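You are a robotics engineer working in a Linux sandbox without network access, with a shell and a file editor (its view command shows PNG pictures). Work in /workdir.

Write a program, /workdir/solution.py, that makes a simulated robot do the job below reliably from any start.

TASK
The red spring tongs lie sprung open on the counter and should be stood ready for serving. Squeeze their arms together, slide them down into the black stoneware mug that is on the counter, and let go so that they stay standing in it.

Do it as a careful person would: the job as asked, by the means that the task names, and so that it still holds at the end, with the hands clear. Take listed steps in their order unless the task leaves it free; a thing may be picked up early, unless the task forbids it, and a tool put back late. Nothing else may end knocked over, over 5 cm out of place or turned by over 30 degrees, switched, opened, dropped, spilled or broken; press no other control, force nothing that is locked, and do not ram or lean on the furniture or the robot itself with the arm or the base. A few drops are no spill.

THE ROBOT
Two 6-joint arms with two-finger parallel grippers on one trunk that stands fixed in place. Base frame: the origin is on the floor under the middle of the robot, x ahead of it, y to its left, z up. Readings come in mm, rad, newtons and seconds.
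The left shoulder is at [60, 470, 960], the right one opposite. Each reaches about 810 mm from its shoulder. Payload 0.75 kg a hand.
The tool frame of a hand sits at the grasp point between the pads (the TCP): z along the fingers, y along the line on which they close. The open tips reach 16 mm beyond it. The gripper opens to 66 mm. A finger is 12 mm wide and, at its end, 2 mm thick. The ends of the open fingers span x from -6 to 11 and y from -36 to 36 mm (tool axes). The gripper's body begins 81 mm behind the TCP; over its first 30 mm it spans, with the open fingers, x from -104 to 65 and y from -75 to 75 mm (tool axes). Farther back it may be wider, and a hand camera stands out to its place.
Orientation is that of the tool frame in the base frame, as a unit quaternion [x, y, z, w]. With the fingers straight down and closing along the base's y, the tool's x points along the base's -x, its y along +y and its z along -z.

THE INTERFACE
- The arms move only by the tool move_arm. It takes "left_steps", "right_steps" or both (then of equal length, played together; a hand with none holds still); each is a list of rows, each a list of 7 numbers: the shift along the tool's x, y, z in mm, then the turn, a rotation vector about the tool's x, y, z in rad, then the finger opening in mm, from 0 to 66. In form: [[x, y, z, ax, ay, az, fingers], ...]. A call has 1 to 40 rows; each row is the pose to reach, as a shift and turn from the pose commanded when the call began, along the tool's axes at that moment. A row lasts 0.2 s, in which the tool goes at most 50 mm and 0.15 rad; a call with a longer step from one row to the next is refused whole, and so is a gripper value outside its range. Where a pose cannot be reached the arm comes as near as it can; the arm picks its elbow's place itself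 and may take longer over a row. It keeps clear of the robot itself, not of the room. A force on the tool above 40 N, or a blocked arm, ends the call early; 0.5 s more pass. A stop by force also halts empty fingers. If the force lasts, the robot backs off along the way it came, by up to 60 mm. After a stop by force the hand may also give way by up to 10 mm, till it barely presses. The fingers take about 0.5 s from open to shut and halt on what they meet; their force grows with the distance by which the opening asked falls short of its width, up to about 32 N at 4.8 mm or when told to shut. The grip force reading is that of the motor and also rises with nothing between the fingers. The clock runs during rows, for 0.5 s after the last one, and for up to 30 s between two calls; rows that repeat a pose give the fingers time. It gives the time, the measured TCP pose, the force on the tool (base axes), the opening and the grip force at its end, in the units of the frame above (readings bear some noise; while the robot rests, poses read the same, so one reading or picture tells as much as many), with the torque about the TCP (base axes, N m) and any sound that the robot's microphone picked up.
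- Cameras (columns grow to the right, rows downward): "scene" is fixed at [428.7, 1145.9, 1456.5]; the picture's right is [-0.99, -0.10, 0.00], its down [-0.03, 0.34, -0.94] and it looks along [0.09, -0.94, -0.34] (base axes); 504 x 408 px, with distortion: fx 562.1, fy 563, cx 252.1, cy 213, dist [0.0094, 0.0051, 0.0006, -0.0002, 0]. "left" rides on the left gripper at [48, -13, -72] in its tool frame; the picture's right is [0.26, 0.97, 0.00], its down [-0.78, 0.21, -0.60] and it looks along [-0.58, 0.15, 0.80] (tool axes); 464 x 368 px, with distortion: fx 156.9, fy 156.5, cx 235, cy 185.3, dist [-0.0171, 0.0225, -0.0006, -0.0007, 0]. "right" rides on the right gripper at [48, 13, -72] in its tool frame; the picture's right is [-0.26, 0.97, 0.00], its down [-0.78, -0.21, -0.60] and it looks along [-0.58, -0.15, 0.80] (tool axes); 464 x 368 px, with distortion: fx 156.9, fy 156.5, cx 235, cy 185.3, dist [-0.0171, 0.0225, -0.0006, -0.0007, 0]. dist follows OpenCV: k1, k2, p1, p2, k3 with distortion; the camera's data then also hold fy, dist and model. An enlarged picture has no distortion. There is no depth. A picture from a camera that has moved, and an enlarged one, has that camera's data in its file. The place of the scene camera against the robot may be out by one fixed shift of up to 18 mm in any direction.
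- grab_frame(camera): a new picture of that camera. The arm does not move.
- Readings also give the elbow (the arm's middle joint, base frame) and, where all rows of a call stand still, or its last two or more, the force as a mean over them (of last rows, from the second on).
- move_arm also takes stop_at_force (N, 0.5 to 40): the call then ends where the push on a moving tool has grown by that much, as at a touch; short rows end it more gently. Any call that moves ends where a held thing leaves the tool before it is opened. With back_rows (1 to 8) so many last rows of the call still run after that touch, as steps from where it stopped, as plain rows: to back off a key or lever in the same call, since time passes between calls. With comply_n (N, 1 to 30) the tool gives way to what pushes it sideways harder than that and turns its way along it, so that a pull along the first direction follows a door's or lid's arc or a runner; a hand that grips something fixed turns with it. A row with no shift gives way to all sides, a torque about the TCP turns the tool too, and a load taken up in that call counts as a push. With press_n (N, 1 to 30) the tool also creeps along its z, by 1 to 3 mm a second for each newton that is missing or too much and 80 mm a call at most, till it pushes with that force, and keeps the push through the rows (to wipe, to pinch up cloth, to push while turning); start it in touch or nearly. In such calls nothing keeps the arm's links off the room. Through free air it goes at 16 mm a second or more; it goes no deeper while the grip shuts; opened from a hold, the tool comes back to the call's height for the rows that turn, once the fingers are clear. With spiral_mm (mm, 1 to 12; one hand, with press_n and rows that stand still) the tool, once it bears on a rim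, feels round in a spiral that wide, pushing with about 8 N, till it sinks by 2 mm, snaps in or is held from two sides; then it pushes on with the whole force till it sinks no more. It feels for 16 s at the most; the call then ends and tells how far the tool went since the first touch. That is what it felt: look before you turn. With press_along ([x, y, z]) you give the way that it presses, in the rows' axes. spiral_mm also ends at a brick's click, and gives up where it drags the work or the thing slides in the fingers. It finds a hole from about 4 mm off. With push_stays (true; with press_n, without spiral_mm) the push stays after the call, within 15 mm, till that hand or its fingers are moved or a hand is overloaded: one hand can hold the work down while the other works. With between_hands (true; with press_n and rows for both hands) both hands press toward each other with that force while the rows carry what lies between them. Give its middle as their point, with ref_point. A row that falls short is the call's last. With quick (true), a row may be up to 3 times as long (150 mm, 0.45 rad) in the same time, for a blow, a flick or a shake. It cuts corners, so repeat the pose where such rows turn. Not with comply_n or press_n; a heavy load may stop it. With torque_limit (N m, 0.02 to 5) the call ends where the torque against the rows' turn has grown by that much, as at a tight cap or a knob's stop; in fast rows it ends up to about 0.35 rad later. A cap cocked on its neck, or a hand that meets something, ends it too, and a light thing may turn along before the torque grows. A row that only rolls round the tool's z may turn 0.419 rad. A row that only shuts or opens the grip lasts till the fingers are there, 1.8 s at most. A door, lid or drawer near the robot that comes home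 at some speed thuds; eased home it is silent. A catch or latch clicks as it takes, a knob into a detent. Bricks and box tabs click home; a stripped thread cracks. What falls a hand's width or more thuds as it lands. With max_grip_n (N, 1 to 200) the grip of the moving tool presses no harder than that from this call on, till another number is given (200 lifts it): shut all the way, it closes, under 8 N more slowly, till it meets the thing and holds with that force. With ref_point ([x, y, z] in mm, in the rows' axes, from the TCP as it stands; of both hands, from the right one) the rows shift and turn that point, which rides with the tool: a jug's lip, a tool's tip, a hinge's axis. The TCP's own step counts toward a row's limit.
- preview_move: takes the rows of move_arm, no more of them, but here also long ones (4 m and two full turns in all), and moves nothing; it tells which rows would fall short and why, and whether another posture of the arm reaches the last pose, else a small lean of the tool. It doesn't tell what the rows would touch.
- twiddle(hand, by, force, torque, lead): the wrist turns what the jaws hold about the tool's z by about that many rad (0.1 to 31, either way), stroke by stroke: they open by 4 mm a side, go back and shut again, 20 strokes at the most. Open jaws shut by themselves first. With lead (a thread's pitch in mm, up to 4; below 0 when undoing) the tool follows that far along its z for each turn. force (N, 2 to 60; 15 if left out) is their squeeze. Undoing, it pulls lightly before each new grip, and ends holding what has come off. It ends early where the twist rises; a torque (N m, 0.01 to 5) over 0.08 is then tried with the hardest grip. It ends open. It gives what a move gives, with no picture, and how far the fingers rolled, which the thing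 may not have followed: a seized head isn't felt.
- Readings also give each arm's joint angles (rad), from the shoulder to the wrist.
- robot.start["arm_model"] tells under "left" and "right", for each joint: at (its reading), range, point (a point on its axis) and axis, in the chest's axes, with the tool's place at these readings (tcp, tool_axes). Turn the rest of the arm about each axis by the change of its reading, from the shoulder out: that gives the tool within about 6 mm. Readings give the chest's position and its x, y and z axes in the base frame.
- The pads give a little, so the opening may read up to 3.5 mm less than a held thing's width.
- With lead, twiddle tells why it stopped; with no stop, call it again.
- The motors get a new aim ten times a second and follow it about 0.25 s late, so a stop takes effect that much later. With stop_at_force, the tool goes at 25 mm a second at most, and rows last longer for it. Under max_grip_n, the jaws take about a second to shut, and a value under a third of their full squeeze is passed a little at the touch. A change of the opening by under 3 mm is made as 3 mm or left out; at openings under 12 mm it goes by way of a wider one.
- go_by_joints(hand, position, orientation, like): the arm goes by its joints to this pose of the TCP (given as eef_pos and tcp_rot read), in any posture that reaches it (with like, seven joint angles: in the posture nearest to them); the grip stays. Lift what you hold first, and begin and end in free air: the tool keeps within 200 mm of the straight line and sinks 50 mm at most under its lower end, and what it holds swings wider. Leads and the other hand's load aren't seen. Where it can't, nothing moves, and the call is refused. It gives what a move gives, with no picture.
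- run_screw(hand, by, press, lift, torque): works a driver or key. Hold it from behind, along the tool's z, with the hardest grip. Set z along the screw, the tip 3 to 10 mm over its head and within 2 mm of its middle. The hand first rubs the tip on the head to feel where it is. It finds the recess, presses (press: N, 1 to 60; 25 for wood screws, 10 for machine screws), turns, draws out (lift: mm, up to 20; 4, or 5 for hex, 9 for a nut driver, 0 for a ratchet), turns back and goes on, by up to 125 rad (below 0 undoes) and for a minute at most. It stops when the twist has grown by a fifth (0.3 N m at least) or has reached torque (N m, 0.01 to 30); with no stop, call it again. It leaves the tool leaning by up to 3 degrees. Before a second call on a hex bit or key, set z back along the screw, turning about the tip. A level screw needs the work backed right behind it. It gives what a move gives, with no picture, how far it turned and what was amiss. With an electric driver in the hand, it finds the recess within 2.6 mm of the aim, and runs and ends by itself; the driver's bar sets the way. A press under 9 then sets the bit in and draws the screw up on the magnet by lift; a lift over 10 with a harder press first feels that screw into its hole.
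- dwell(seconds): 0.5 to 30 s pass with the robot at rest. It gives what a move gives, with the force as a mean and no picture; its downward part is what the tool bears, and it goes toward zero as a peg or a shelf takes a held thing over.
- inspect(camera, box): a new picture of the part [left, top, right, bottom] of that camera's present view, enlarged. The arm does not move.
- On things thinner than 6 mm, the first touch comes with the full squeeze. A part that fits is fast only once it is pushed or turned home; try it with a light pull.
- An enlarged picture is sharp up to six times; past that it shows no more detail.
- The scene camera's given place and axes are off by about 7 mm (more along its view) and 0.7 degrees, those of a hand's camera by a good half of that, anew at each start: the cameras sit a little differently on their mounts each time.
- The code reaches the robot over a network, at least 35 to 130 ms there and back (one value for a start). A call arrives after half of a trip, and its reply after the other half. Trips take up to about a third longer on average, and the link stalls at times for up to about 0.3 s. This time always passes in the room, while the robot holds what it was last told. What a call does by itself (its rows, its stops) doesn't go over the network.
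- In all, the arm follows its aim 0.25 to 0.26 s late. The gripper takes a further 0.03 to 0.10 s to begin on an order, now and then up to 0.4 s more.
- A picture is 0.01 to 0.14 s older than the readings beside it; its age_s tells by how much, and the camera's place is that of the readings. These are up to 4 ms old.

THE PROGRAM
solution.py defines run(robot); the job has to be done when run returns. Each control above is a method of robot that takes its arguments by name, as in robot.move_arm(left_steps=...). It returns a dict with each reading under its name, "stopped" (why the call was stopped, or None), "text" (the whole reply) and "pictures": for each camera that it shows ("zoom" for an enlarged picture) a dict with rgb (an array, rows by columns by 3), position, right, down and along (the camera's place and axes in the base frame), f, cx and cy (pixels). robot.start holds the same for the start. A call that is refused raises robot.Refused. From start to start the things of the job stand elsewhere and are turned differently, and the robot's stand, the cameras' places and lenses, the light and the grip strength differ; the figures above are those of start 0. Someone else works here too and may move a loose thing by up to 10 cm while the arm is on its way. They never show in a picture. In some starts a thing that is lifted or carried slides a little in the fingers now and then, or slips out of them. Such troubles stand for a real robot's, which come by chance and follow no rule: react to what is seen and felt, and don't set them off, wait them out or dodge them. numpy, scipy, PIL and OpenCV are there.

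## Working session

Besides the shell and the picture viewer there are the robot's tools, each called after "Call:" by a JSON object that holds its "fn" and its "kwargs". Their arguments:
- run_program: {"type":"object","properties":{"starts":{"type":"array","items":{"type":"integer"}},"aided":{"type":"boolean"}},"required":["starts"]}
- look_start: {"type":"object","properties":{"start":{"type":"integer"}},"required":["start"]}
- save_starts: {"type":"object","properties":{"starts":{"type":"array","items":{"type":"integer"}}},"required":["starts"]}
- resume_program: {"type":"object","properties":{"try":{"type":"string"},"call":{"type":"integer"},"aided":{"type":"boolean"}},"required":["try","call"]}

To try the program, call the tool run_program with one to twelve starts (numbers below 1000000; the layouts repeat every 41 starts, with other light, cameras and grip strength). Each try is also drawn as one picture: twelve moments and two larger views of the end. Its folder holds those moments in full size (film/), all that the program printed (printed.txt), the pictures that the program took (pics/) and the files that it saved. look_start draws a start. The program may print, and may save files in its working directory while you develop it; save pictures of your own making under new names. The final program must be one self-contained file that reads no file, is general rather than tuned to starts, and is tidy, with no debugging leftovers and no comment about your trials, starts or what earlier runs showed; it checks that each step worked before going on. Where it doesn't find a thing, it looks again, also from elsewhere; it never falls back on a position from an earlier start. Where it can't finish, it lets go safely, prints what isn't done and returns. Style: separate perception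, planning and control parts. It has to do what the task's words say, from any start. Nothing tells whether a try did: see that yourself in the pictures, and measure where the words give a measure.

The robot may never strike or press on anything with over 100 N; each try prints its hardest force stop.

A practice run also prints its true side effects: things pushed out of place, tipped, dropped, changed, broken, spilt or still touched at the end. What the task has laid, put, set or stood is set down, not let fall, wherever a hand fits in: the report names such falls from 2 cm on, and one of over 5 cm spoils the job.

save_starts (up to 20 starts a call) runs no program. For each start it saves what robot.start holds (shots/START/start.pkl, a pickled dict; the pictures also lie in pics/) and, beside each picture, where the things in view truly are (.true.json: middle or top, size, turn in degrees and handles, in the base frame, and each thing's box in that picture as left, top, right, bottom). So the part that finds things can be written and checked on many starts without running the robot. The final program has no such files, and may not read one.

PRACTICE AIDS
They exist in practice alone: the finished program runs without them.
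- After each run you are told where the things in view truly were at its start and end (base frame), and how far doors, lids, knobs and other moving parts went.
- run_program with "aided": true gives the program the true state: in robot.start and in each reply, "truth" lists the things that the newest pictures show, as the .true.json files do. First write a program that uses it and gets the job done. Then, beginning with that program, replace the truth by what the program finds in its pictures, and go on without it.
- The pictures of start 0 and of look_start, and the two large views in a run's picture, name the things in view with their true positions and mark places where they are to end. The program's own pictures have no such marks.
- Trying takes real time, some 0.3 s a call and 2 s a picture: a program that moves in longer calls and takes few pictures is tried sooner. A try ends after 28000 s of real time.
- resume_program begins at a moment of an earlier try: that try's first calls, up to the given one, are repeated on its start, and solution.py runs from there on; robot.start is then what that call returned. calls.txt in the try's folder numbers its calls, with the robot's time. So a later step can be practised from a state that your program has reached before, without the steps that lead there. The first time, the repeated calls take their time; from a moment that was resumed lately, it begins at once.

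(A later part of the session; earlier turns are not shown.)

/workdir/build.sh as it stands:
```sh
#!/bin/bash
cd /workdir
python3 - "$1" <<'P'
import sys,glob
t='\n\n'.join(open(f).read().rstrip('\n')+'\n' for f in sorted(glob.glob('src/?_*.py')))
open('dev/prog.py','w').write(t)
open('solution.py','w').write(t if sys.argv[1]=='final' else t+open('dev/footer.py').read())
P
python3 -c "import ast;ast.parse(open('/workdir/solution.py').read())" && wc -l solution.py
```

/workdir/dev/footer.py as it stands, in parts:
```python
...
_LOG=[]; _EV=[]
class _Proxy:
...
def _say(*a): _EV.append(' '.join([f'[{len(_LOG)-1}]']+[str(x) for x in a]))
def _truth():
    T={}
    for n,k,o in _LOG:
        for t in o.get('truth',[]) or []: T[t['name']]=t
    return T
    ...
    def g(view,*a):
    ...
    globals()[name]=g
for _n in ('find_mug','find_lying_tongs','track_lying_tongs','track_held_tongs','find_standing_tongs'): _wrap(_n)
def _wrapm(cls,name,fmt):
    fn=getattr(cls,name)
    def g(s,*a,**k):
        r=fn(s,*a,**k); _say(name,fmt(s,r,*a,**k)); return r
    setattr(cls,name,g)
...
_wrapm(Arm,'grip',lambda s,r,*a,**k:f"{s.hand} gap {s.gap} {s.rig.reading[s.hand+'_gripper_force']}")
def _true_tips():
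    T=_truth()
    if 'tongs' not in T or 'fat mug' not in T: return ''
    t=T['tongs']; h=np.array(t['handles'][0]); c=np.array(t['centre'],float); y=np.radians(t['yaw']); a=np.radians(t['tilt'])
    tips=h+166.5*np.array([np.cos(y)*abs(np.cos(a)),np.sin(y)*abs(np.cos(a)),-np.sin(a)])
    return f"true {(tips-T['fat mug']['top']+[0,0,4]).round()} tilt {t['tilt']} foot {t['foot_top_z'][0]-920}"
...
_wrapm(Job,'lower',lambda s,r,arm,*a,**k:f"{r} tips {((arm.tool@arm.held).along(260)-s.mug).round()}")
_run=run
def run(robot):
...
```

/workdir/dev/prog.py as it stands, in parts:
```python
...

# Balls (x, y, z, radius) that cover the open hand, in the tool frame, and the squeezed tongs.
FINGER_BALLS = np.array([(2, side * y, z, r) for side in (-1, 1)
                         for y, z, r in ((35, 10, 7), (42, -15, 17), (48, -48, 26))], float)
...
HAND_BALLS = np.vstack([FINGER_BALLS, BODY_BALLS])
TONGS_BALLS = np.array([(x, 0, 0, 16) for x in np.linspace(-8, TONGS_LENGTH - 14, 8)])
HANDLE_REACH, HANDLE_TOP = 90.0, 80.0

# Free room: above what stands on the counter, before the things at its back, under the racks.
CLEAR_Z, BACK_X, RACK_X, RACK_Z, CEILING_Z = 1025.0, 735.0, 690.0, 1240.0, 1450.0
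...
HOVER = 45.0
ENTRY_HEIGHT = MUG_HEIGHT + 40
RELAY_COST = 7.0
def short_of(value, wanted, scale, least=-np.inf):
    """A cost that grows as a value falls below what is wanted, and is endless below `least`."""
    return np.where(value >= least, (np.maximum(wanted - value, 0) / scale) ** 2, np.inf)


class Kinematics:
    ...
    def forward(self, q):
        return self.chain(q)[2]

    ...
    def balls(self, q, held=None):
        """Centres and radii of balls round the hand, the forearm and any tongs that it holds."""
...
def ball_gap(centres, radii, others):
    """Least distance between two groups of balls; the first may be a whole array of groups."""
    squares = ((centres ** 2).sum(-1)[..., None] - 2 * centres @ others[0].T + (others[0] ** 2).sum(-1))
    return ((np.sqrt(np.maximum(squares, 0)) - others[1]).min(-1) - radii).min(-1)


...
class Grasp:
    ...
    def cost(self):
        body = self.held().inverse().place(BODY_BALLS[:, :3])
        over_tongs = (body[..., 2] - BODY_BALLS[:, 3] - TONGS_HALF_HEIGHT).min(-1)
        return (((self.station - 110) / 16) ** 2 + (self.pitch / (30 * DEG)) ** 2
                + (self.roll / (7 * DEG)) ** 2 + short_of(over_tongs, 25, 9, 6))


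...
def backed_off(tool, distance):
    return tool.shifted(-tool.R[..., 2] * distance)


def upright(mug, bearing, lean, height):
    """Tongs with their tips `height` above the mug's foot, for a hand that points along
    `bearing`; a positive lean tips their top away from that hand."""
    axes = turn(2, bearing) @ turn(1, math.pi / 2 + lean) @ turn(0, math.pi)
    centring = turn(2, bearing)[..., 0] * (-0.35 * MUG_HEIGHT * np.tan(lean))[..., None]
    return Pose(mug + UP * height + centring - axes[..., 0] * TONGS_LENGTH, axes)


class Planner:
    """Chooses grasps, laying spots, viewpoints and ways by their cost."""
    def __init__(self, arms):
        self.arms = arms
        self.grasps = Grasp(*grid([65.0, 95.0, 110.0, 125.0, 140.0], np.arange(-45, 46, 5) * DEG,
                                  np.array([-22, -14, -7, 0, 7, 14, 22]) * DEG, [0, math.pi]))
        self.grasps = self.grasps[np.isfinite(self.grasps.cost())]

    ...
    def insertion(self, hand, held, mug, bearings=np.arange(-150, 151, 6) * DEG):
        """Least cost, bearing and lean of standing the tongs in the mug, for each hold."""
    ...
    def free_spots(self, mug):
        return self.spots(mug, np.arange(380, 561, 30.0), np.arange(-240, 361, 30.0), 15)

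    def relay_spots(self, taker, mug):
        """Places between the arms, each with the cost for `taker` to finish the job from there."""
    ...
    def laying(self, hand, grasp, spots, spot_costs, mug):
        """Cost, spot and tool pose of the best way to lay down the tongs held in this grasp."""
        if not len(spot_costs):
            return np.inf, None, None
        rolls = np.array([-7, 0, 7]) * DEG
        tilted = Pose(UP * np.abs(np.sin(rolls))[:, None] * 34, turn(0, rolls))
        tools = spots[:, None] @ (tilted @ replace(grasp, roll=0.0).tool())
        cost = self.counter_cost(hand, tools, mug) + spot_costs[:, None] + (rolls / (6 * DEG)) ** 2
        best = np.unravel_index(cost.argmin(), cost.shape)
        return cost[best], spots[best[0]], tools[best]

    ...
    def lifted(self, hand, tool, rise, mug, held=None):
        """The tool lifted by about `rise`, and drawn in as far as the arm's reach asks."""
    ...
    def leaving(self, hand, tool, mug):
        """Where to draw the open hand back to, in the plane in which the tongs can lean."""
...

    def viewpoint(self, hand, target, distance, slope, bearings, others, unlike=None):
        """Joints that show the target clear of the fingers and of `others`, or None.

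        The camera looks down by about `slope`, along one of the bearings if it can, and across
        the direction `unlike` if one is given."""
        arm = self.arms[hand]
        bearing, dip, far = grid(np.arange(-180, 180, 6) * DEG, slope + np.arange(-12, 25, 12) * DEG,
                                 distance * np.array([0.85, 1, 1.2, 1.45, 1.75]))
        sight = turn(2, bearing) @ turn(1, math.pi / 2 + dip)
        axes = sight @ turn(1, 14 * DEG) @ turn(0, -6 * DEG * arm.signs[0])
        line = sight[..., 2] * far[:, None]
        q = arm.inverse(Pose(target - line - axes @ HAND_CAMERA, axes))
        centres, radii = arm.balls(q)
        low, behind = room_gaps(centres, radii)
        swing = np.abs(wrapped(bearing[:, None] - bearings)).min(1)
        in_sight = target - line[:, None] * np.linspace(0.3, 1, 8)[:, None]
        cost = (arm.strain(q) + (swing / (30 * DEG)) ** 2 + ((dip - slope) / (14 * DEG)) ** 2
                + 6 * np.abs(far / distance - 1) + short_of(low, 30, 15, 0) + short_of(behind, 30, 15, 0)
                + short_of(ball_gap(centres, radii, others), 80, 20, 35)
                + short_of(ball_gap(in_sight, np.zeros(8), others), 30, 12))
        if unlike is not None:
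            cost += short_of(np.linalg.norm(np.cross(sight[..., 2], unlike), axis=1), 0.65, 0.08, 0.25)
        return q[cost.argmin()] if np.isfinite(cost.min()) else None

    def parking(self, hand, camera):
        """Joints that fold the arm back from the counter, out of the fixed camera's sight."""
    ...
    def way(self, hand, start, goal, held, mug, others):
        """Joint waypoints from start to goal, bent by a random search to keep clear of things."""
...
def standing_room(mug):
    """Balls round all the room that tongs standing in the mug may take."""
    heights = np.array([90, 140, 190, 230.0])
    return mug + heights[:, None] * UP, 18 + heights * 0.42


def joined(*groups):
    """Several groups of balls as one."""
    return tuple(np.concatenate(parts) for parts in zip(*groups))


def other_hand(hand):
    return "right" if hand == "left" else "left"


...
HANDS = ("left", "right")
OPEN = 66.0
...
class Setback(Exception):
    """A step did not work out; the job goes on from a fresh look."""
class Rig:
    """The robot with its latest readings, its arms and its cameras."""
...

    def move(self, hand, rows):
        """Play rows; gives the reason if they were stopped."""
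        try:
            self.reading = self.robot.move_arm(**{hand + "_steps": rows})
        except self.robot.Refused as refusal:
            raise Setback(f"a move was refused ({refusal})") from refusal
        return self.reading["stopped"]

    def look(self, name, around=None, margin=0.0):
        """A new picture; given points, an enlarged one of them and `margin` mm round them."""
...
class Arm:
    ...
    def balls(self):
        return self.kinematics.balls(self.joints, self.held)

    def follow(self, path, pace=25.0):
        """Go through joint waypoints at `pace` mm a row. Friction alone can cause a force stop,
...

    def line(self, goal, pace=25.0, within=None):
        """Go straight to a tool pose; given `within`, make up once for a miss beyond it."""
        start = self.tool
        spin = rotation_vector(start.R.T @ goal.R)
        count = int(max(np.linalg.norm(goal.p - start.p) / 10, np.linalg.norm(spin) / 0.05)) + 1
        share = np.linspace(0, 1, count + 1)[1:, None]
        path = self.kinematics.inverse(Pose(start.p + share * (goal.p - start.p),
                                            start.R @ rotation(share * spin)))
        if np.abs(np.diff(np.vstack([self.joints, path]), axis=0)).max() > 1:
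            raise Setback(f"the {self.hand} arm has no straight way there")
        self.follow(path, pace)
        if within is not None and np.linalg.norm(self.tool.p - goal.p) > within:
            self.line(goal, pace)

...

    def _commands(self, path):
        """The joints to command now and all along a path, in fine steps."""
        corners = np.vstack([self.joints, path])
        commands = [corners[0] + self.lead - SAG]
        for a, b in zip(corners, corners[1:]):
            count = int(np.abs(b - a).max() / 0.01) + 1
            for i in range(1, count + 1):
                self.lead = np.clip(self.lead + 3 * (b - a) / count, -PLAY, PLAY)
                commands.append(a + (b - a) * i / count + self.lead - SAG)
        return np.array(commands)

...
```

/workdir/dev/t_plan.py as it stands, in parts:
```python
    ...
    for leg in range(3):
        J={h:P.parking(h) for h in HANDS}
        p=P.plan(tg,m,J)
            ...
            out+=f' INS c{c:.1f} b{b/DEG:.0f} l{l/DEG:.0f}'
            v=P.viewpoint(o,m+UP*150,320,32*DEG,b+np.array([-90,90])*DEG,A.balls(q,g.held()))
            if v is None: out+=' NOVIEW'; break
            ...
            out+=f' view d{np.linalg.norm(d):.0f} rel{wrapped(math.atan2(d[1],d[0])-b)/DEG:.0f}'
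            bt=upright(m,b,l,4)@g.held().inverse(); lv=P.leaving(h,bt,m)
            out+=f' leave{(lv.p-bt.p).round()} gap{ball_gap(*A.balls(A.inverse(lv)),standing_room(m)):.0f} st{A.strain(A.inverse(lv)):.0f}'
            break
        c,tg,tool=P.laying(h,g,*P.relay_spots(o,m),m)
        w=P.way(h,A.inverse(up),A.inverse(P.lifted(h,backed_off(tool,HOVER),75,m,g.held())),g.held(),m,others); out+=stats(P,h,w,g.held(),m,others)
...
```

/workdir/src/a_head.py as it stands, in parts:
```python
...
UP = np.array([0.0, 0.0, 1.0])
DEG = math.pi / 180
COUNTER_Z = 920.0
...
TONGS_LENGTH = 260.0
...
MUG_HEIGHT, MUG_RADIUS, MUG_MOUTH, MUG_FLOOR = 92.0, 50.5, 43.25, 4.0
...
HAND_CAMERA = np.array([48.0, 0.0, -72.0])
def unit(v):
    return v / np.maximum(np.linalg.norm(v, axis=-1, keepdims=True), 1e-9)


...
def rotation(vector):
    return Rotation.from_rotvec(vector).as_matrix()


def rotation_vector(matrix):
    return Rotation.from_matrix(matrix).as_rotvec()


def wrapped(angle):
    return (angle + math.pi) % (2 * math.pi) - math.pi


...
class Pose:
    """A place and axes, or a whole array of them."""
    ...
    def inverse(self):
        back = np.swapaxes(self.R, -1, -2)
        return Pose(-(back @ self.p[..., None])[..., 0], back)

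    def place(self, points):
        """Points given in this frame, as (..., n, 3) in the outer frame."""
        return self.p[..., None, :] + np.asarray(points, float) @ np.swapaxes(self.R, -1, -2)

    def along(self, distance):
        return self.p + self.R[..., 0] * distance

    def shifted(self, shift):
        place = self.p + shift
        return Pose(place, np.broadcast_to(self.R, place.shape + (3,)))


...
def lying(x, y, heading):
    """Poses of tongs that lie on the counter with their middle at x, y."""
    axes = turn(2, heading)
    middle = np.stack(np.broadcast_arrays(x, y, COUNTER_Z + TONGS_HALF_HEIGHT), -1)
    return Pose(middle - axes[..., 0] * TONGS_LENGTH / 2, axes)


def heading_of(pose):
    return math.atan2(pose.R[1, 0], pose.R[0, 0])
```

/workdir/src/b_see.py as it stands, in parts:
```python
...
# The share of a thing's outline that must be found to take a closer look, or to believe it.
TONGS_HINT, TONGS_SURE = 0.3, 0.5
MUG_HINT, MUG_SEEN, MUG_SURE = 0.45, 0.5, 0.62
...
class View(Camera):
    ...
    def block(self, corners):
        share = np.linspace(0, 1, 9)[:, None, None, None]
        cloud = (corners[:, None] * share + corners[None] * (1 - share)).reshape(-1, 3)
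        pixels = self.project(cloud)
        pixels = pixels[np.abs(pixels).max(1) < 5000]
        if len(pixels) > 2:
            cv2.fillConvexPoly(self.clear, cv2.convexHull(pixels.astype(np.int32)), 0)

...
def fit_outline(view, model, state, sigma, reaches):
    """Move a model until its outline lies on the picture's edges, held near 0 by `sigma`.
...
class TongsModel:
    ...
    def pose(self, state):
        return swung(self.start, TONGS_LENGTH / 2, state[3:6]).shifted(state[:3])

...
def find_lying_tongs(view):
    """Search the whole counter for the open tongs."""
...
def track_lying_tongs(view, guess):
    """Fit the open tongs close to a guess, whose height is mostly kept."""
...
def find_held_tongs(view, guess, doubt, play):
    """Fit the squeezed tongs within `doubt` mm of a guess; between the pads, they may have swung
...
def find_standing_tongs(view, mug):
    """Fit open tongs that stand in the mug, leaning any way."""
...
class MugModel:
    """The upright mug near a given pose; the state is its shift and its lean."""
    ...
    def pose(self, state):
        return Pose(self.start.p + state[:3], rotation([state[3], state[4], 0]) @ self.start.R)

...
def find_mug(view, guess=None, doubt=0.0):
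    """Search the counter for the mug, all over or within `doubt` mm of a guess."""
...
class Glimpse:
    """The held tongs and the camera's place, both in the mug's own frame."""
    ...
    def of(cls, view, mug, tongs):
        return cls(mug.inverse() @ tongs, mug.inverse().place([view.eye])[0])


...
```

View /workdir/m.png

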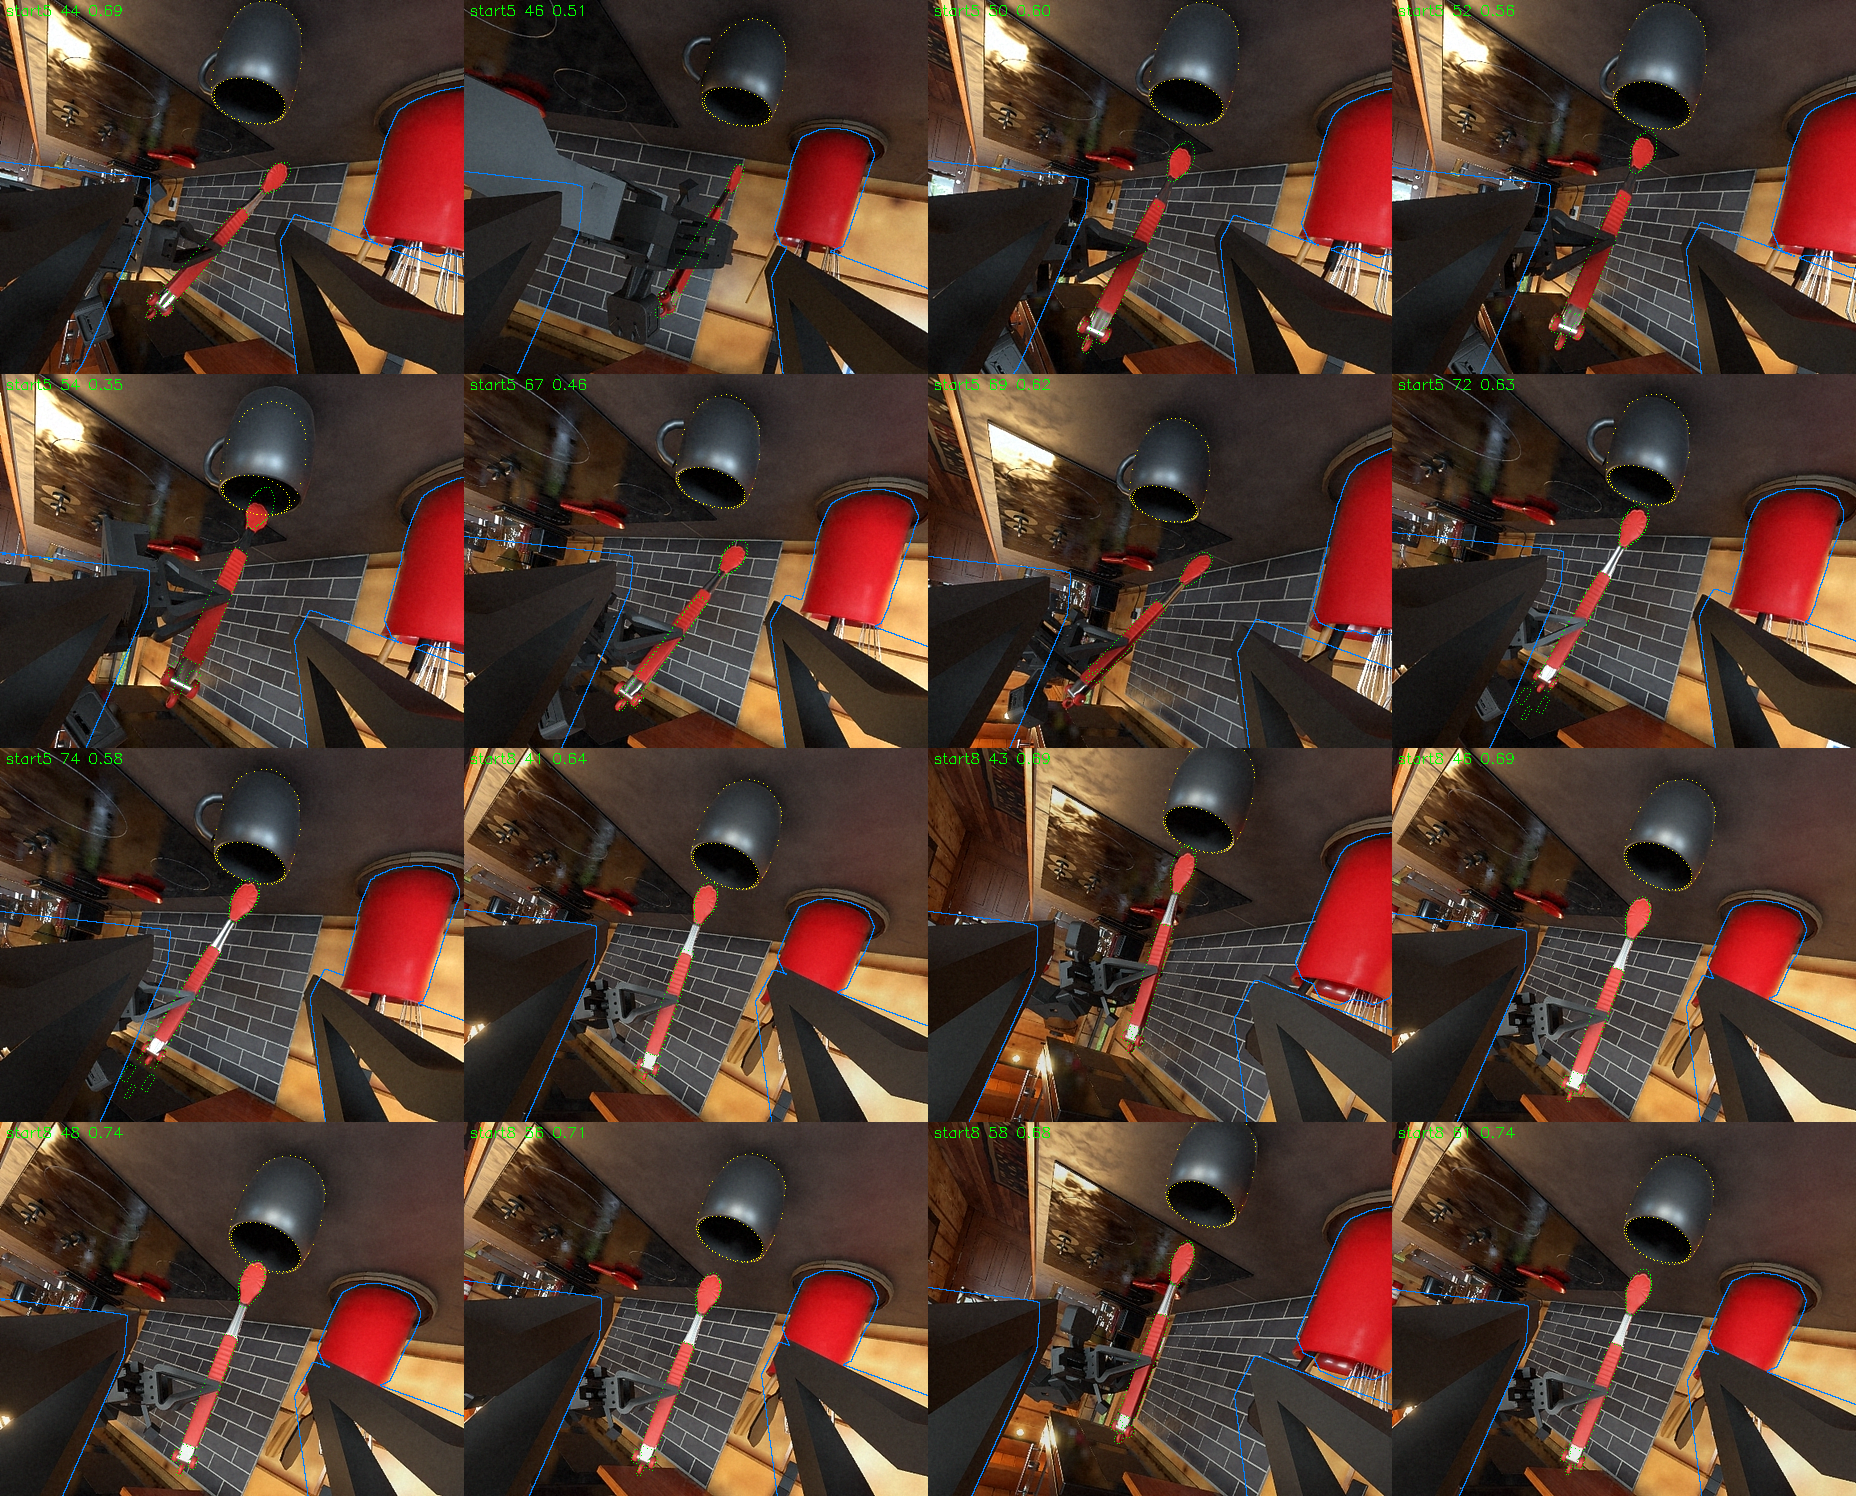

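```bash
cd /workdir; cat > dev/ed.py <<'P'
def sub(f,a,b):
    t=open(f).read(); assert t.count(a)==1,(f,a,t.count(a)); open(f,'w').write(t.replace(a,b))
def between(f,a,b,new):
    t=open(f).read(); i=t.index(a); j=len(t) if b is None else t.index(b,i); open(f,'w').write(t[:i]+new+t[j:])
A,B,C,D,E=['/workdir/src/'+n+'.py' for n in ('a_head','b_see','c_plan','d_control','e_job')]
F='/workdir/dev/footer.py'
P
python3 - <<'P'
import sys; sys.path.insert(0,'dev')
from ed import *
sub(C,"ENTRY_HEIGHT = MUG_HEIGHT + 40","ENTRY_HEIGHT = MUG_HEIGHT + 45")
sub(C,"((self.station - 110) / 16) ** 2","((self.station - 120) / 16) ** 2")
sub(C,"[65.0, 95.0, 110.0, 125.0, 140.0]","[75.0, 105.0, 120.0, 133.0, 145.0]")
sub(C,'''TONGS_BALLS = np.array([(x, 0, 0, 16) for x in np.linspace(-8, TONGS_LENGTH - 14, 8)])
''','''TONGS_BALLS = np.array([(x, 0, 0, 16) for x in np.linspace(-8, TONGS_LENGTH - 14, 8)]
                       + [(x, 0, side * z, 12) for x, z in ((5, 50), (240, 60)) for side in (-1, 1)])
''')
sub(C,"# Balls (x, y, z, radius) that cover the open hand, in the tool frame, and the squeezed tongs.","# Balls (x, y, z, radius) that cover the open hand, in the tool frame, and the squeezed tongs\n# with room for them to swing between the pads.")
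sub(C,'''    def viewpoint(self, hand, target, distance, slope, bearings, others, unlike=None):
        """Joints that show the target clear of the fingers and of `others`, or None.

        The camera looks down by about `slope`, along one of the bearings if it can, and across
        the direction `unlike` if one is given."""''','''    def viewpoint(self, hand, targets, distance, slope, bearings, others, unlike=None):
        """Joints that show the targets clear of the fingers and of `others`, or None.

        The camera looks down on the first target by about `slope`, along one of the bearings if
        it can, and across the direction `unlike` if one is given."""''')
sub(C,'''        line = sight[..., 2] * far[:, None]
        q = arm.inverse(Pose(target - line - axes @ HAND_CAMERA, axes))
''','''        eyes = targets[0] - sight[..., 2] * far[:, None]
        q = arm.inverse(Pose(eyes - axes @ HAND_CAMERA, axes))
''')
sub(C,'''        in_sight = target - line[:, None] * np.linspace(0.3, 1, 8)[:, None]
''','''        share = np.linspace(0.3, 1, 8)[:, None]
        in_sight = targets[:, None] * (1 - share) + eyes[:, None, None] * share
''')
sub(C,"+ short_of(ball_gap(in_sight, np.zeros(8), others), 30, 12))","+ short_of(ball_gap(in_sight, np.zeros(8), others), 30, 15).sum(1))")

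sub(D,'''    def move(self, hand, rows):''','''    def move(self, hand, rows, **options):''')
sub(D,'''self.robot.move_arm(**{hand + "_steps": rows})''','''self.robot.move_arm(**{hand + "_steps": rows}, **options)''')
between(D,"    def line(self","    def _commands",'''    def line(self, goal, pace=25.0):
        """Go straight to a tool pose."""
        start = self.tool
        spin = rotation_vector(start.R.T @ goal.R)
        count = int(max(np.linalg.norm(goal.p - start.p) / 10, np.linalg.norm(spin) / 0.05)) + 1
        share = np.linspace(0, 1, count + 1)[1:, None]
        path = self.kinematics.inverse(Pose(start.p + share * (goal.p - start.p),
                                            start.R @ rotation(share * spin)))
        if np.abs(np.diff(np.vstack([self.joints, path]), axis=0)).max() > 1:
            raise Setback(f"the {self.hand} arm has no straight way there")
        self.follow(path, pace)

    def touch_down(self):
        """Creep straight down until the hand or what it holds bears lightly on something."""
        self.rig.move(self.hand, [[0.0] * 6 + [self.opening]] * 12,
                      press_n=4, press_along=(-UP @ self.tool.R).tolist())

    def grip(self, opening, rows=1):
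        """Open or shut the fingers evenly over so many rows, going on after any stop."""
        self.opening = opening
        for _ in range(3):
            openings = np.r_[np.linspace(self.gap, opening, rows + 1)[1:], opening, opening]
            if not self.rig.move(self.hand, [[0.0] * 6 + [o] for o in openings.clip(0, OPEN).tolist()]):
                return

''')
P
cat > src/e_job.py <<'P'
# ======================================================================================
# The job
# ======================================================================================

ROUNDS = 8
SURVEY = ((520, 170), (520, -120), (520, 380), (520, -330), (700, 50))
# How far the held tongs may be off (shift, swing between the pads, tilt across them): when they
# come to the mug, and after one step down.
UNSEEN = np.array([30, 30, 15, 20 * DEG, 5 * DEG])
FOLLOWED = np.array([4, 4, 4, 2 * DEG, 1.5 * DEG])
MISFIT = 25.0
DESCENT = (ENTRY_HEIGHT, MUG_HEIGHT + 14, MUG_HEIGHT - 24, MUG_FLOOR - 3)


class Unfinished(Exception):
    """The job cannot be done."""


def ends_of(tongs):
    return tongs.place([(-20, 0, 0), (TONGS_LENGTH, 0, 0)])


class Job:
    def __init__(self, robot):
        self.rig = Rig(robot)
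        self.arms = self.rig.arms
        self.planner = Planner({hand: arm.kinematics for hand, arm in self.arms.items()})
        self.mug = None
        self.grasp = self.taken_at = None
        self.at_mug = False

    def do(self):
        for number in range(ROUNDS):
            try:
                if number > 0:
                    self.clear_hands()
                if self.round():
                    return
            except Setback as setback:
                print(f"Starting over: {setback}.")
        raise Unfinished("no attempt succeeded")

    def round(self):
        """Take the tongs and either pass them on or stand them in the mug; True when they stand."""
        self.locate_mug()
        if self.at_mug and self.stands():
            return True
        self.at_mug = False
        plan = self.pick(self.locate_tongs())
        arm = self.arms[plan.hand]
        if plan.relay:
            self.lay_down(arm)
            return False
        self.stand(arm)
        return self.stands()

    # ---- Getting about

    def other(self, arm):
        return self.arms[other_hand(arm.hand)]

    def obstacles(self, arm):
        groups = [self.other(arm).balls(), ([self.rig.cameras["scene"].eye], [30.0])]
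        if self.at_mug and arm.held is None:
            groups.append(standing_room(self.mug))
        return joined(*groups)

    def travel(self, arm, joints):
        if np.abs(joints - arm.joints).max() > 0.05:
            arm.follow(self.planner.way(arm.hand, arm.joints, joints, arm.held, self.mug,
                                        self.obstacles(arm)))

    def travel_over(self, arm, tool):
        """Travel to well above a tool pose at the counter."""
        above = self.planner.lifted(arm.hand, backed_off(tool, HOVER), 75, self.mug, arm.held)
        self.travel(arm, arm.kinematics.inverse(above))

    def rise(self, arm):
        if arm.tool.p[2] < CLEAR_Z:
            arm.line(self.planner.lifted(arm.hand, arm.tool, COUNTER_Z + 125 - arm.tool.p[2],
                                         self.mug, arm.held))

    def park(self, arm):
        self.travel(arm, self.planner.parking(arm.hand, self.rig.cameras["scene"].eye))

    def aim(self, arm, targets, distance, slope, bearings=None, unlike=None):
        """Turn a hand's camera on the targets; False if the arm has no place to do so from."""
        if bearings is None:
            towards = targets[0] - arm.kinematics.shoulder
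            bearings = np.array([math.atan2(towards[1], towards[0])])
        joints = self.planner.viewpoint(arm.hand, targets, distance, slope, bearings,
                                        self.obstacles(arm), unlike)
        if joints is not None:
            self.travel(arm, joints)
        return joints is not None

    # ---- Finding things

    def cameras(self, hint=None):
        """Camera after camera to look with: first from where they are, then from elsewhere."""
        yield from ("scene", *HANDS)
        for x, y in SURVEY if hint is None else (hint[:2], *SURVEY):
            for hand in HANDS if y > 0 else HANDS[::-1]:
                arm = self.arms[hand]
                if arm.held is None:
                    if self.other(arm).held is None:
                        self.park(self.other(arm))
                    if self.aim(arm, np.array([[x, y, COUNTER_Z + 40]]), 350, 50 * DEG):
                        yield from (hand, "scene")
                        break

    def locate_mug(self):
        for name in self.cameras(self.mug):
            seen = find_mug(self.rig.look(name))
            if seen.match > MUG_HINT:
                seen = find_mug(self.rig.look(name, [seen.pose.p + UP * 45], 110), seen.pose.p, 50)
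            if seen.match > MUG_SURE:
                self.mug = np.r_[seen.pose.p[:2], COUNTER_Z]
                return
        raise Unfinished("the mug was not found")

    def locate_tongs(self):
        for name in self.cameras():
            seen = find_lying_tongs(self.rig.look(name))
            if seen.match > TONGS_HINT:
                seen = find_lying_tongs(self.rig.look(name, ends_of(seen.pose), 70))
            if seen.match > TONGS_SURE:
                return lying(*seen.pose.along(TONGS_LENGTH / 2)[:2], heading_of(seen.pose))
        raise Unfinished("the tongs were not found lying on the counter")

    def stands(self):
        """Whether a camera shows the tongs standing in the mug."""
        around = self.mug + np.outer([0, TONGS_LENGTH], UP)
        for name in islice(self.cameras(self.mug), 5):
            view = self.rig.look(name, around, 100)
            mug = find_mug(view, self.mug, 100)
            if mug.match > MUG_HINT and find_standing_tongs(view, mug.pose).match > TONGS_SURE:
                return True
        return False

    # ---- Taking the tongs and laying them down

    def plan(self, tongs):
        plan = self.planner.plan(tongs, self.mug, {hand: arm.joints for hand, arm in self.arms.items()})
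        if plan is None:
            raise Unfinished("no arm reaches both the tongs and the mug")
        return plan

    def approach(self, tongs):
        """Bring a hand over the tongs until its own camera's view bears out the plan."""
        plan = self.plan(tongs)
        for _ in range(4):
            arm = self.arms[plan.hand]
            self.park(self.other(arm))
            aimed = tongs @ plan.grasp.tool()
            self.travel_over(arm, aimed)
            seen = find_lying_tongs(self.rig.look(plan.hand))
            if seen.match < TONGS_SURE:
                raise Setback("the tongs were not under the hand")
            tongs, plan = seen.pose, self.plan(seen.pose)
            change = aimed.inverse() @ tongs @ plan.grasp.tool()
            if (plan.hand == arm.hand and np.linalg.norm(change.p) < 40
                    and np.linalg.norm(rotation_vector(change.R)) < 20 * DEG):
                return plan, tongs
        raise Setback("no steady view of the tongs")

    def pick(self, tongs):
        """Lower the open fingers round both arms, looking on the way, then squeeze and lift."""
        plan, tongs = self.approach(tongs)
        arm, heights = self.arms[plan.hand], [HOVER, 22, 0]
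        for _ in range(9):
            wanted = backed_off(plan.grasp.tool(), heights[0])
            arm.line(tongs @ wanted, pace=15)
            seen = track_lying_tongs(self.rig.look(plan.hand), tongs)
            if seen.match < TONGS_SURE:
                raise Setback("the tongs moved away from under the hand")
            tongs = seen.pose
            miss = (tongs.inverse() @ arm.tool).p - wanted.p
            if (np.abs(miss + 2 * UP) < (14, 6, 7 + heights[0] / 4)).all():
                heights.pop(0)
            if not heights:
                break
        else:
            raise Setback("the fingers did not settle round the tongs")
        arm.grip(0)
        if not arm.squeezing:
            raise Setback("the fingers did not close on both arms of the tongs")
        self.grasp, self.taken_at, arm.held = plan.grasp, arm.tool, plan.grasp.held()
        self.rise(arm)
        return plan

    def laying_pose(self, arm):
        """Where the other hand can take the tongs, or else any free spot, or else where they lay."""
        for spots, costs in (self.planner.relay_spots(other_hand(arm.hand), self.mug),
                             self.planner.free_spots(self.mug)):
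            cost, tool = self.planner.laying(arm.hand, self.grasp, spots, costs, self.mug)
            if np.isfinite(cost):
                return tool
        return self.taken_at

    def lay_down(self, arm):
        self.draw_out(arm)
        self.at_mug = False
        self.park(self.other(arm))
        tool = self.laying_pose(arm)
        self.travel_over(arm, tool)
        arm.line(backed_off(tool, HOVER))
        arm.line(tool.shifted(12 * UP), pace=10)
        arm.touch_down()
        self.let_go(arm)

    def let_go(self, arm):
        """Open the fingers slowly and draw the hand clear of what was between them."""
        arm.held = None
        arm.grip(OPEN, rows=10)
        if arm.gap < OPEN - 10:
            raise Setback("the fingers did not open")
        if self.at_mug:
            arm.line(self.planner.leaving(arm.hand, arm.tool, self.mug), pace=15)
        elif arm.tool.p[2] < COUNTER_Z + HOVER:
            arm.line(backed_off(arm.tool, HOVER))

    def clear_hands(self):
        """Put down whatever is held and fold both arms back."""
        for arm in self.arms.values():
            if arm.held is not None and arm.squeezing:
                self.lay_down(arm)
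            elif arm.opening < OPEN or arm.gap < OPEN - 10:
                self.let_go(arm)
            self.rise(arm)
        for arm in self.arms.values():
            self.park(arm)

    # ---- Standing them in the mug

    def stand(self, arm):
        """Lower the squeezed tongs onto the mug's floor, let go and take the hand away."""
        watcher = self.other(arm)
        for _ in range(5):
            bearing, held = self.hold_over_mug(arm), arm.held
            if not self.size_up(arm, watcher, bearing):
                self.locate_mug()
            elif held.R[:, 0] @ arm.held.R[:, 0] > math.cos(14 * DEG):
                if self.lower(arm, watcher, bearing):
                    self.let_go(arm)
                    self.park(arm)
                    return
                self.draw_out(arm)
        raise Setback("the tips could not be brought into the mug")

    def hold_over_mug(self, arm):
        """Bring the tongs upright over the mug; gives the hand's bearing."""
        cost, bearing, lean = self.planner.insertion(arm.hand, arm.held, self.mug)
        if not np.isfinite(cost):
            raise Setback("this hand does not reach the mug")
        self.park(self.other(arm))
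        entry = upright(self.mug, bearing, lean, ENTRY_HEIGHT)
        self.travel(arm, arm.kinematics.inverse(entry @ arm.held.inverse()))
        self.at_mug = True
        return bearing

    def over_mug(self, arm):
        """The held tongs in the mug's frame, as the readings have them."""
        return (arm.tool @ arm.held).shifted(-self.mug)

    def adopt(self, arm, tongs):
        """Set the mug's place and the hold so that the readings agree with what was seen."""
        pinch = self.grasp.station
        self.mug = np.r_[((arm.tool @ arm.held).along(pinch) - tongs.along(pinch))[:2], COUNTER_Z]
        arm.held = arm.tool.inverse() @ tongs.shifted(self.mug)

    def watch(self, camera):
        return self.rig.look(camera, self.mug + np.outer([20, ENTRY_HEIGHT + 220], UP), 95)

    def glimpse(self, arm, camera, tongs=None):
        """See the held tongs against the mug, near `tongs` in its frame if that much is known."""
        view = self.watch(camera)
        mug = find_mug(view, self.mug, 130)
        if mug.match < MUG_SEEN:
            return None
        if tongs is None:
            seen = find_held_tongs(view, arm.tool @ arm.held, 60, 48 * DEG)
        else:
            seen = find_held_tongs(view, mug.pose @ tongs, 36, 12 * DEG)
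        return Glimpse.of(view, mug.pose, seen.pose) if seen.match > HELD_SEEN else None

    def size_up(self, arm, watcher, bearing):
        """See the tongs against the mug from two sides; the watcher ends at the better one."""
        targets = self.mug + np.outer([150, 260, 370], UP)
        sides = bearing + np.array([-90, 90]) * DEG
        self.aim(watcher, targets, 320, 32 * DEG, sides)
        first, post = self.glimpse(arm, watcher.hand), watcher.joints
        if first is None:
            return False
        guess = self.over_mug(arm)
        tongs, _ = corrected(guess, self.grasp.station, UNSEEN, [first])
        moved = self.aim(watcher, targets, 320, 32 * DEG, sides, unit(UP * 150 - first.eye))
        for camera in (watcher.hand, "scene") if moved else ("scene",):
            second = self.glimpse(arm, camera, tongs)
            if second is not None:
                both, misfit = corrected(guess, self.grasp.station, UNSEEN, [first, second])
                if misfit < 2 * MISFIT:
                    tongs = both
                    break
        self.adopt(arm, tongs)
        self.travel(watcher, post)
        return True

    def lower(self, arm, watcher, bearing):
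        """Go down step by step while the tips stay over the mug's middle and the mug stays put."""
        cost, bearing, lean = self.planner.insertion(arm.hand, arm.held, self.mug,
                                                     bearing + np.arange(-12, 13, 6) * DEG)
        if not np.isfinite(cost):
            return False
        heights, mug = list(DESCENT), None
        for _ in range(9):
            wanted = upright(np.zeros(3), bearing, lean, heights[0])
            arm.line(wanted.shifted(self.mug) @ arm.held.inverse(), pace=12)
            view = self.watch(watcher.hand)
            mug = mug or find_mug(view, self.mug, 100)
            if mug.match < MUG_SEEN or not mug_stays(view, mug):
                return False
            if heights[0] < MUG_HEIGHT:
                view.block(mug.pose.place(MugModel.CORNERS))
            seen = find_held_tongs(view, mug.pose @ self.over_mug(arm), 18, 6 * DEG)
            if seen.match < HELD_SEEN:
                return False
            tongs, misfit = corrected(self.over_mug(arm), self.grasp.station, FOLLOWED,
                                      [Glimpse.of(view, mug.pose, seen.pose)])
            if misfit > MISFIT:
                return False
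            self.adopt(arm, tongs)
            miss = tongs.along(TONGS_LENGTH) - wanted.along(TONGS_LENGTH)
            if np.linalg.norm(miss[:2]) < 10 and miss[2] < 14:
                heights.pop(0)
            if not heights:
                return True
        return False

    def draw_out(self, arm):
        """Lift tongs that are held at the mug until their tips are well above its rim."""
        rise = ENTRY_HEIGHT - self.over_mug(arm).along(TONGS_LENGTH)[2]
        if self.at_mug and rise > 10:
            arm.line(arm.tool.shifted(rise * UP), pace=15)


def run(robot):
    job = Job(robot)
    try:
        job.do()
        print("Done: the tongs stand in the mug.")
    except Unfinished as reason:
        print(f"Not done: the tongs do not stand in the mug, because {reason}.")
    for _ in range(3):
        try:
            return job.clear_hands()
        except Setback as setback:
            print(f"The hands are not yet clear: {setback}.")
P
python3 - <<'P'
import sys; sys.path.insert(0,'/workdir/dev')
from ed import *
sub(B,"TONGS_HINT, TONGS_SURE = 0.3, 0.5","TONGS_HINT, HELD_SEEN, TONGS_SURE = 0.3, 0.4, 0.5")
sub(C,'''"""Cost, spot and tool pose of the best way to lay down the tongs held in this grasp."""
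        if not len(spot_costs):
            return np.inf, None, None''','''"""Cost and tool pose of the best way to lay down the tongs held in this grasp."""
        if not len(spot_costs):
            return np.inf, None''')
sub(C,"return cost[best], spots[best[0]], tools[best]","return cost[best], tools[best]")
sub(F,"'track_held_tongs'","'find_held_tongs'")
between(F,"def _true_tips","_run=run",'''def _true_foot():
    T=_truth()
    return f"true foot {T['tongs']['foot_top_z'][0]-920} tilt {T['tongs']['tilt']}" if 'tongs' in T else ''
_corrected=corrected
def corrected(t,st,sg,g):
    r=_corrected(t,st,sg,g); _say('corrected',f"tips {t.along(260).round()} -> {r[0].along(260).round()} spin {(rotation_vector(t.R.T@r[0].R)/DEG).round()} misfit {r[1]:.1f} from {[x.tongs.along(260).round().tolist() for x in g]} {_true_foot()}"); return r
_stays=mug_stays
def mug_stays(v,b):
    st,m=fit_outline(v, MugModel(b.pose), np.zeros(5), np.array([1, 1, 1, 0.2 * DEG, 0.2 * DEG]), (2, 2))
    r=_stays(v,b); _say('stays',r,f'{m:.2f}/{b.match:.2f}',st[:3].round(1)); _LOG[-1][2].setdefault('fits',[]).append(('mug_stays',[],(b.pose.p,b.pose.R),m,0)); return r
_wrapm(Arm,'touch_down',lambda s,r:f"{s.tool.p.round()} F{np.round(s.rig.reading[s.hand+'_force'])} t{s.rig.reading['clock']}")
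_wrapm(Job,'lower',lambda s,r,arm,*a,**k:f"{r} tips {((arm.tool@arm.held).along(260)-s.mug).round()}")
''')
t=open('/workdir/dev/t_plan.py').read()
t=t.replace("P.parking(h)","P.parking(h,np.array(s['pictures']['scene']['position']))").replace("m+UP*150,320","m+np.outer([150,260,370],UP),320")
t=t.replace("c,tg,tool=P.laying(h,g,*P.relay_spots(o,m),m)","c,tool=P.laying(h,g,*P.relay_spots(o,m),m); tg=tool@g.held(); tg=lying(*tg.along(130)[:2],heading_of(tg))")
t=t.replace("            bt=upright","""            v2=P.viewpoint(o,m+np.outer([150,260,370],UP),320,32*DEG,b+np.array([-90,90])*DEG,A.balls(q,g.held()),unit(d))
            if v2 is not None:
                d2=m+UP*150-P.arms[o].forward(v2).place([HAND_CAMERA])[0]; out+=f' / d{np.linalg.norm(d2):.0f} rel{wrapped(math.atan2(d2[1],d2[0])-b)/DEG:.0f} x{np.arccos(unit(d)@unit(d2))/DEG:.0f}'
            bt=upright""")
open('/workdir/dev/t_plan.py','w').write(t)
P
./build.sh dev; cd dev; python3 t_plan.py | sed 's/up\[[^]]*\]//g; s/leave\[[^]]*\]//' | cut -c1-230
```

```text
1588 solution.py
0 | l s105 p25 r0 f0 [low-57 beh78 oth284 mug129 x377 z1168]| r s120 p5 r7 f1 [low-56 beh-67 oth354 mug36 x383 z1228] INS c6.7 b6 l-16 view d464 rel-60 / d464 rel-30 x28  gap18 st0 3.1s
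1 | l s120 p5 r0 f0 [low-57 beh62 oth332 mug43 x409 z1198] INS c0.0 b-102 l4 view d320 rel114 / d320 rel156 x39  gap8 st0 0.7s
2 | l s105 p0 r14 f1 [low-55 beh26 oth385 mug43 x532 z1215] INS c3.8 b-72 l-8 view d320 rel90 / d320 rel138 x40  gap18 st0 0.9s
3 | r s120 p20 r0 f0 [low-57 beh73 oth460 mug32 x468 z1200] INS c0.0 b-42 l4 view d464 rel-36 / d560 rel12 x45  gap10 st0 0.7s
4 | l s120 p15 r0 f0 [low-57 beh29 oth358 mug43 x502 z1206] INS c0.4 b-18 l0 view d320 rel84 / d384 rel48 x34  gap16 st0 0.8s
5 | l s120 p30 r-7 f0 [low-56 beh42 oth286 mug65 x380 z1177]| r s120 p5 r7 f1 [low-56 beh-8 oth362 mug43 x384 z1214] INS c1.2 b6 l0 view d384 rel-66 / d384 rel-30 x34  gap19 st0 2.7s
6 | l s120 p10 r0 f0 [low-57 beh34 oth337 mug43 x506 z1201] INS c3.1 b-72 l-4 view d320 rel90 / d320 rel138 x40  gap7 st0 0.7s
7 | l s120 p-20 r0 f1 [low-57 beh69 oth358 mug71 x375 z1170]| r s120 p20 r0 f0 [low-57 beh60 oth479 mug28 x385 z1206] INS c0.0 b-12 l4 view d320 rel-66 / d464 rel-24 x39  gap10 st0 2.3s
8 | r s120 p30 r-7 f0 [low-56 beh29 oth233 mug43 x348 z1209] INS c0.0 b48 l4 view d384 rel-90 / d464 rel-120 x28  gap13 st0 1.3s
9 | r s120 p15 r0 f0 [low-57 beh65 oth441 mug25 x405 z1206] INS c0.0 b-30 l4 view d464 rel-42 / d464 rel-18 x23  gap9 st0 1.2s
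10 | l s120 p-25 r0 f1 [low-57 beh29 oth314 mug98 x388 z1178]| r s120 p15 r0 f0 [low-57 beh28 oth346 mug43 x388 z1205] INS c0.9 b60 l-4 view d320 rel-96 / d464 rel-132 x34  gap8 st0 2.5s
11 | l s120 p-25 r0 f1 [low-57 beh53 oth332 mug63 x388 z1166]| r s120 p20 r0 f0 [low-57 beh60 oth328 mug28 x388 z1209] INS c0.0 b-12 l4 view d384 rel-60 / d464 rel-24 x34  gap10 st0 2.3s
12 | l s105 p30 r0 f0 [low-57 beh-10 oth269 mug120 x376 z1169]| r s105 p0 r0 f1 [low-57 beh-50 oth373 mug38 x381 z1224] INS c3.2 b48 l-4 view d464 rel-90 / d560 rel-114 x23  gap19 st0 3.0s
13 | l s105 p0 r-7 f1 [low-56 beh92 oth350 mug43 x408 z1223] INS c2.0 b-36 l-4 view d320 rel90 / d320 rel132 x39  gap7 st0 1.0s
14 | l s105 p5 r0 f0 [low-57 beh68 oth301 mug43 x465 z1216] INS c4.2 b-78 l-8 view d320 rel90 / d320 rel138 x40  gap11 st0 0.8s
15 | l s120 p30 r7 f1 [low-56 beh98 oth207 mug67 x380 z1172]| r s120 p5 r7 f1 [low-56 beh16 oth362 mug43 x384 z1206] INS c0.1 b-12 l4 view d384 rel-54 / d464 rel-18 x34  gap12 st0 2.8s
16 | l s120 p0 r14 f0 [low-55 beh55 oth497 mug125 x368 z1174]| r s105 p25 r0 f0 [low-57 beh68 oth286 mug31 x368 z1220] INS c0.0 b-6 l4 view d384 rel-72 / d464 rel-24 x45  gap11 st0 2.3s
17 | l s105 p-5 r-7 f1 [low-56 beh32 oth353 mug43 x523 z1219] INS c3.5 b-24 l-4 view d320 rel84 / d384 rel48 x34  gap7 st0 0.8s
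18 | r s105 p35 r-7 f0 [low-56 beh39 oth261 mug43 x399 z1230] INS c0.1 b48 l4 view d320 rel-90 / d384 rel-126 x34  gap9 st0 1.1s
19 | l s105 p5 r0 f1 [low-57 beh87 oth323 mug43 x396 z1213] INS c3.3 b-24 l-8 view d320 rel90 / d320 rel54 x34  gap12 st0 0.8s
20 | l s105 p-5 r7 f1 [low-56 beh53 oth266 mug43 x449 z1223] INS c5.3 b-36 l-4 view d320 rel90 / d320 rel126 x34  gap7 st0 1.0s
21 | l s105 p-5 r0 f1 [low-57 beh47 oth316 mug41 x439 z1227] INS c2.7 b-78 l-4 view d320 rel90 / d320 rel138 x40  gap20 st0 0.7s
22 | l s120 p20 r-7 f0 [low-56 beh32 oth331 mug40 x514 z1200] INS c4.7 b-24 l-12 view d320 rel84 / d384 rel48 x34  gap12 st0 0.7s
23 | l s120 p-20 r0 f1 [low-57 beh69 oth475 mug66 x374 z1168]| r s120 p20 r0 f0 [low-57 beh73 oth324 mug26 x385 z1203] INS c0.0 b-12 l4 view d320 rel-66 / d464 rel-24 x39  gap10 st0 2.6s
24 | l s120 p10 r0 f1 [low-57 beh98 oth364 mug36 x430 z1205] INS c6.8 b-36 l-16 view d320 rel90 / d320 rel126 x34  gap15 st0 1.0s
25 | l s120 p-20 r0 f1 [low-57 beh74 oth433 mug62 x400 z1164]| r s120 p25 r0 f0 [low-57 beh63 oth308 mug27 x375 z1202] INS c0.0 b-12 l4 view d320 rel-60 / d464 rel-24 x34  gap10 st0 2.9s
26 | l s120 p5 r14 f1 [low-55 beh31 oth392 mug43 x520 z1202] INS c1.1 b-72 l0 view d320 rel90 / d320 rel138 x40  gap8 st0 0.9s
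27 | l s120 p5 r0 f0 [low-57 beh59 oth440 mug43 x468 z1199] INS c0.0 b-84 l4 view d320 rel108 / d320 rel150 x39  gap8 st0 0.8s
28 | l s120 p5 r0 f0 [low-57 beh64 oth365 mug42 x422 z1204] INS c0.0 b-96 l4 view d320 rel114 / d320 rel156 x39  gap8 st0 0.8s
29 | l s120 p10 r0 f1 [low-57 beh52 oth372 mug36 x453 z1196] INS c6.9 b-18 l-16 view d320 rel84 / d464 rel42 x39  gap15 st0 1.1s
30 | l s120 p0 r0 f0 [low-57 beh66 oth380 mug98 x364 z1158]| r s120 p25 r0 f0 [low-57 beh53 oth303 mug43 x372 z1204] INS c0.6 b12 l0 view d320 rel-78 / d464 rel-42 x34  gap17 st0 2.5s
```

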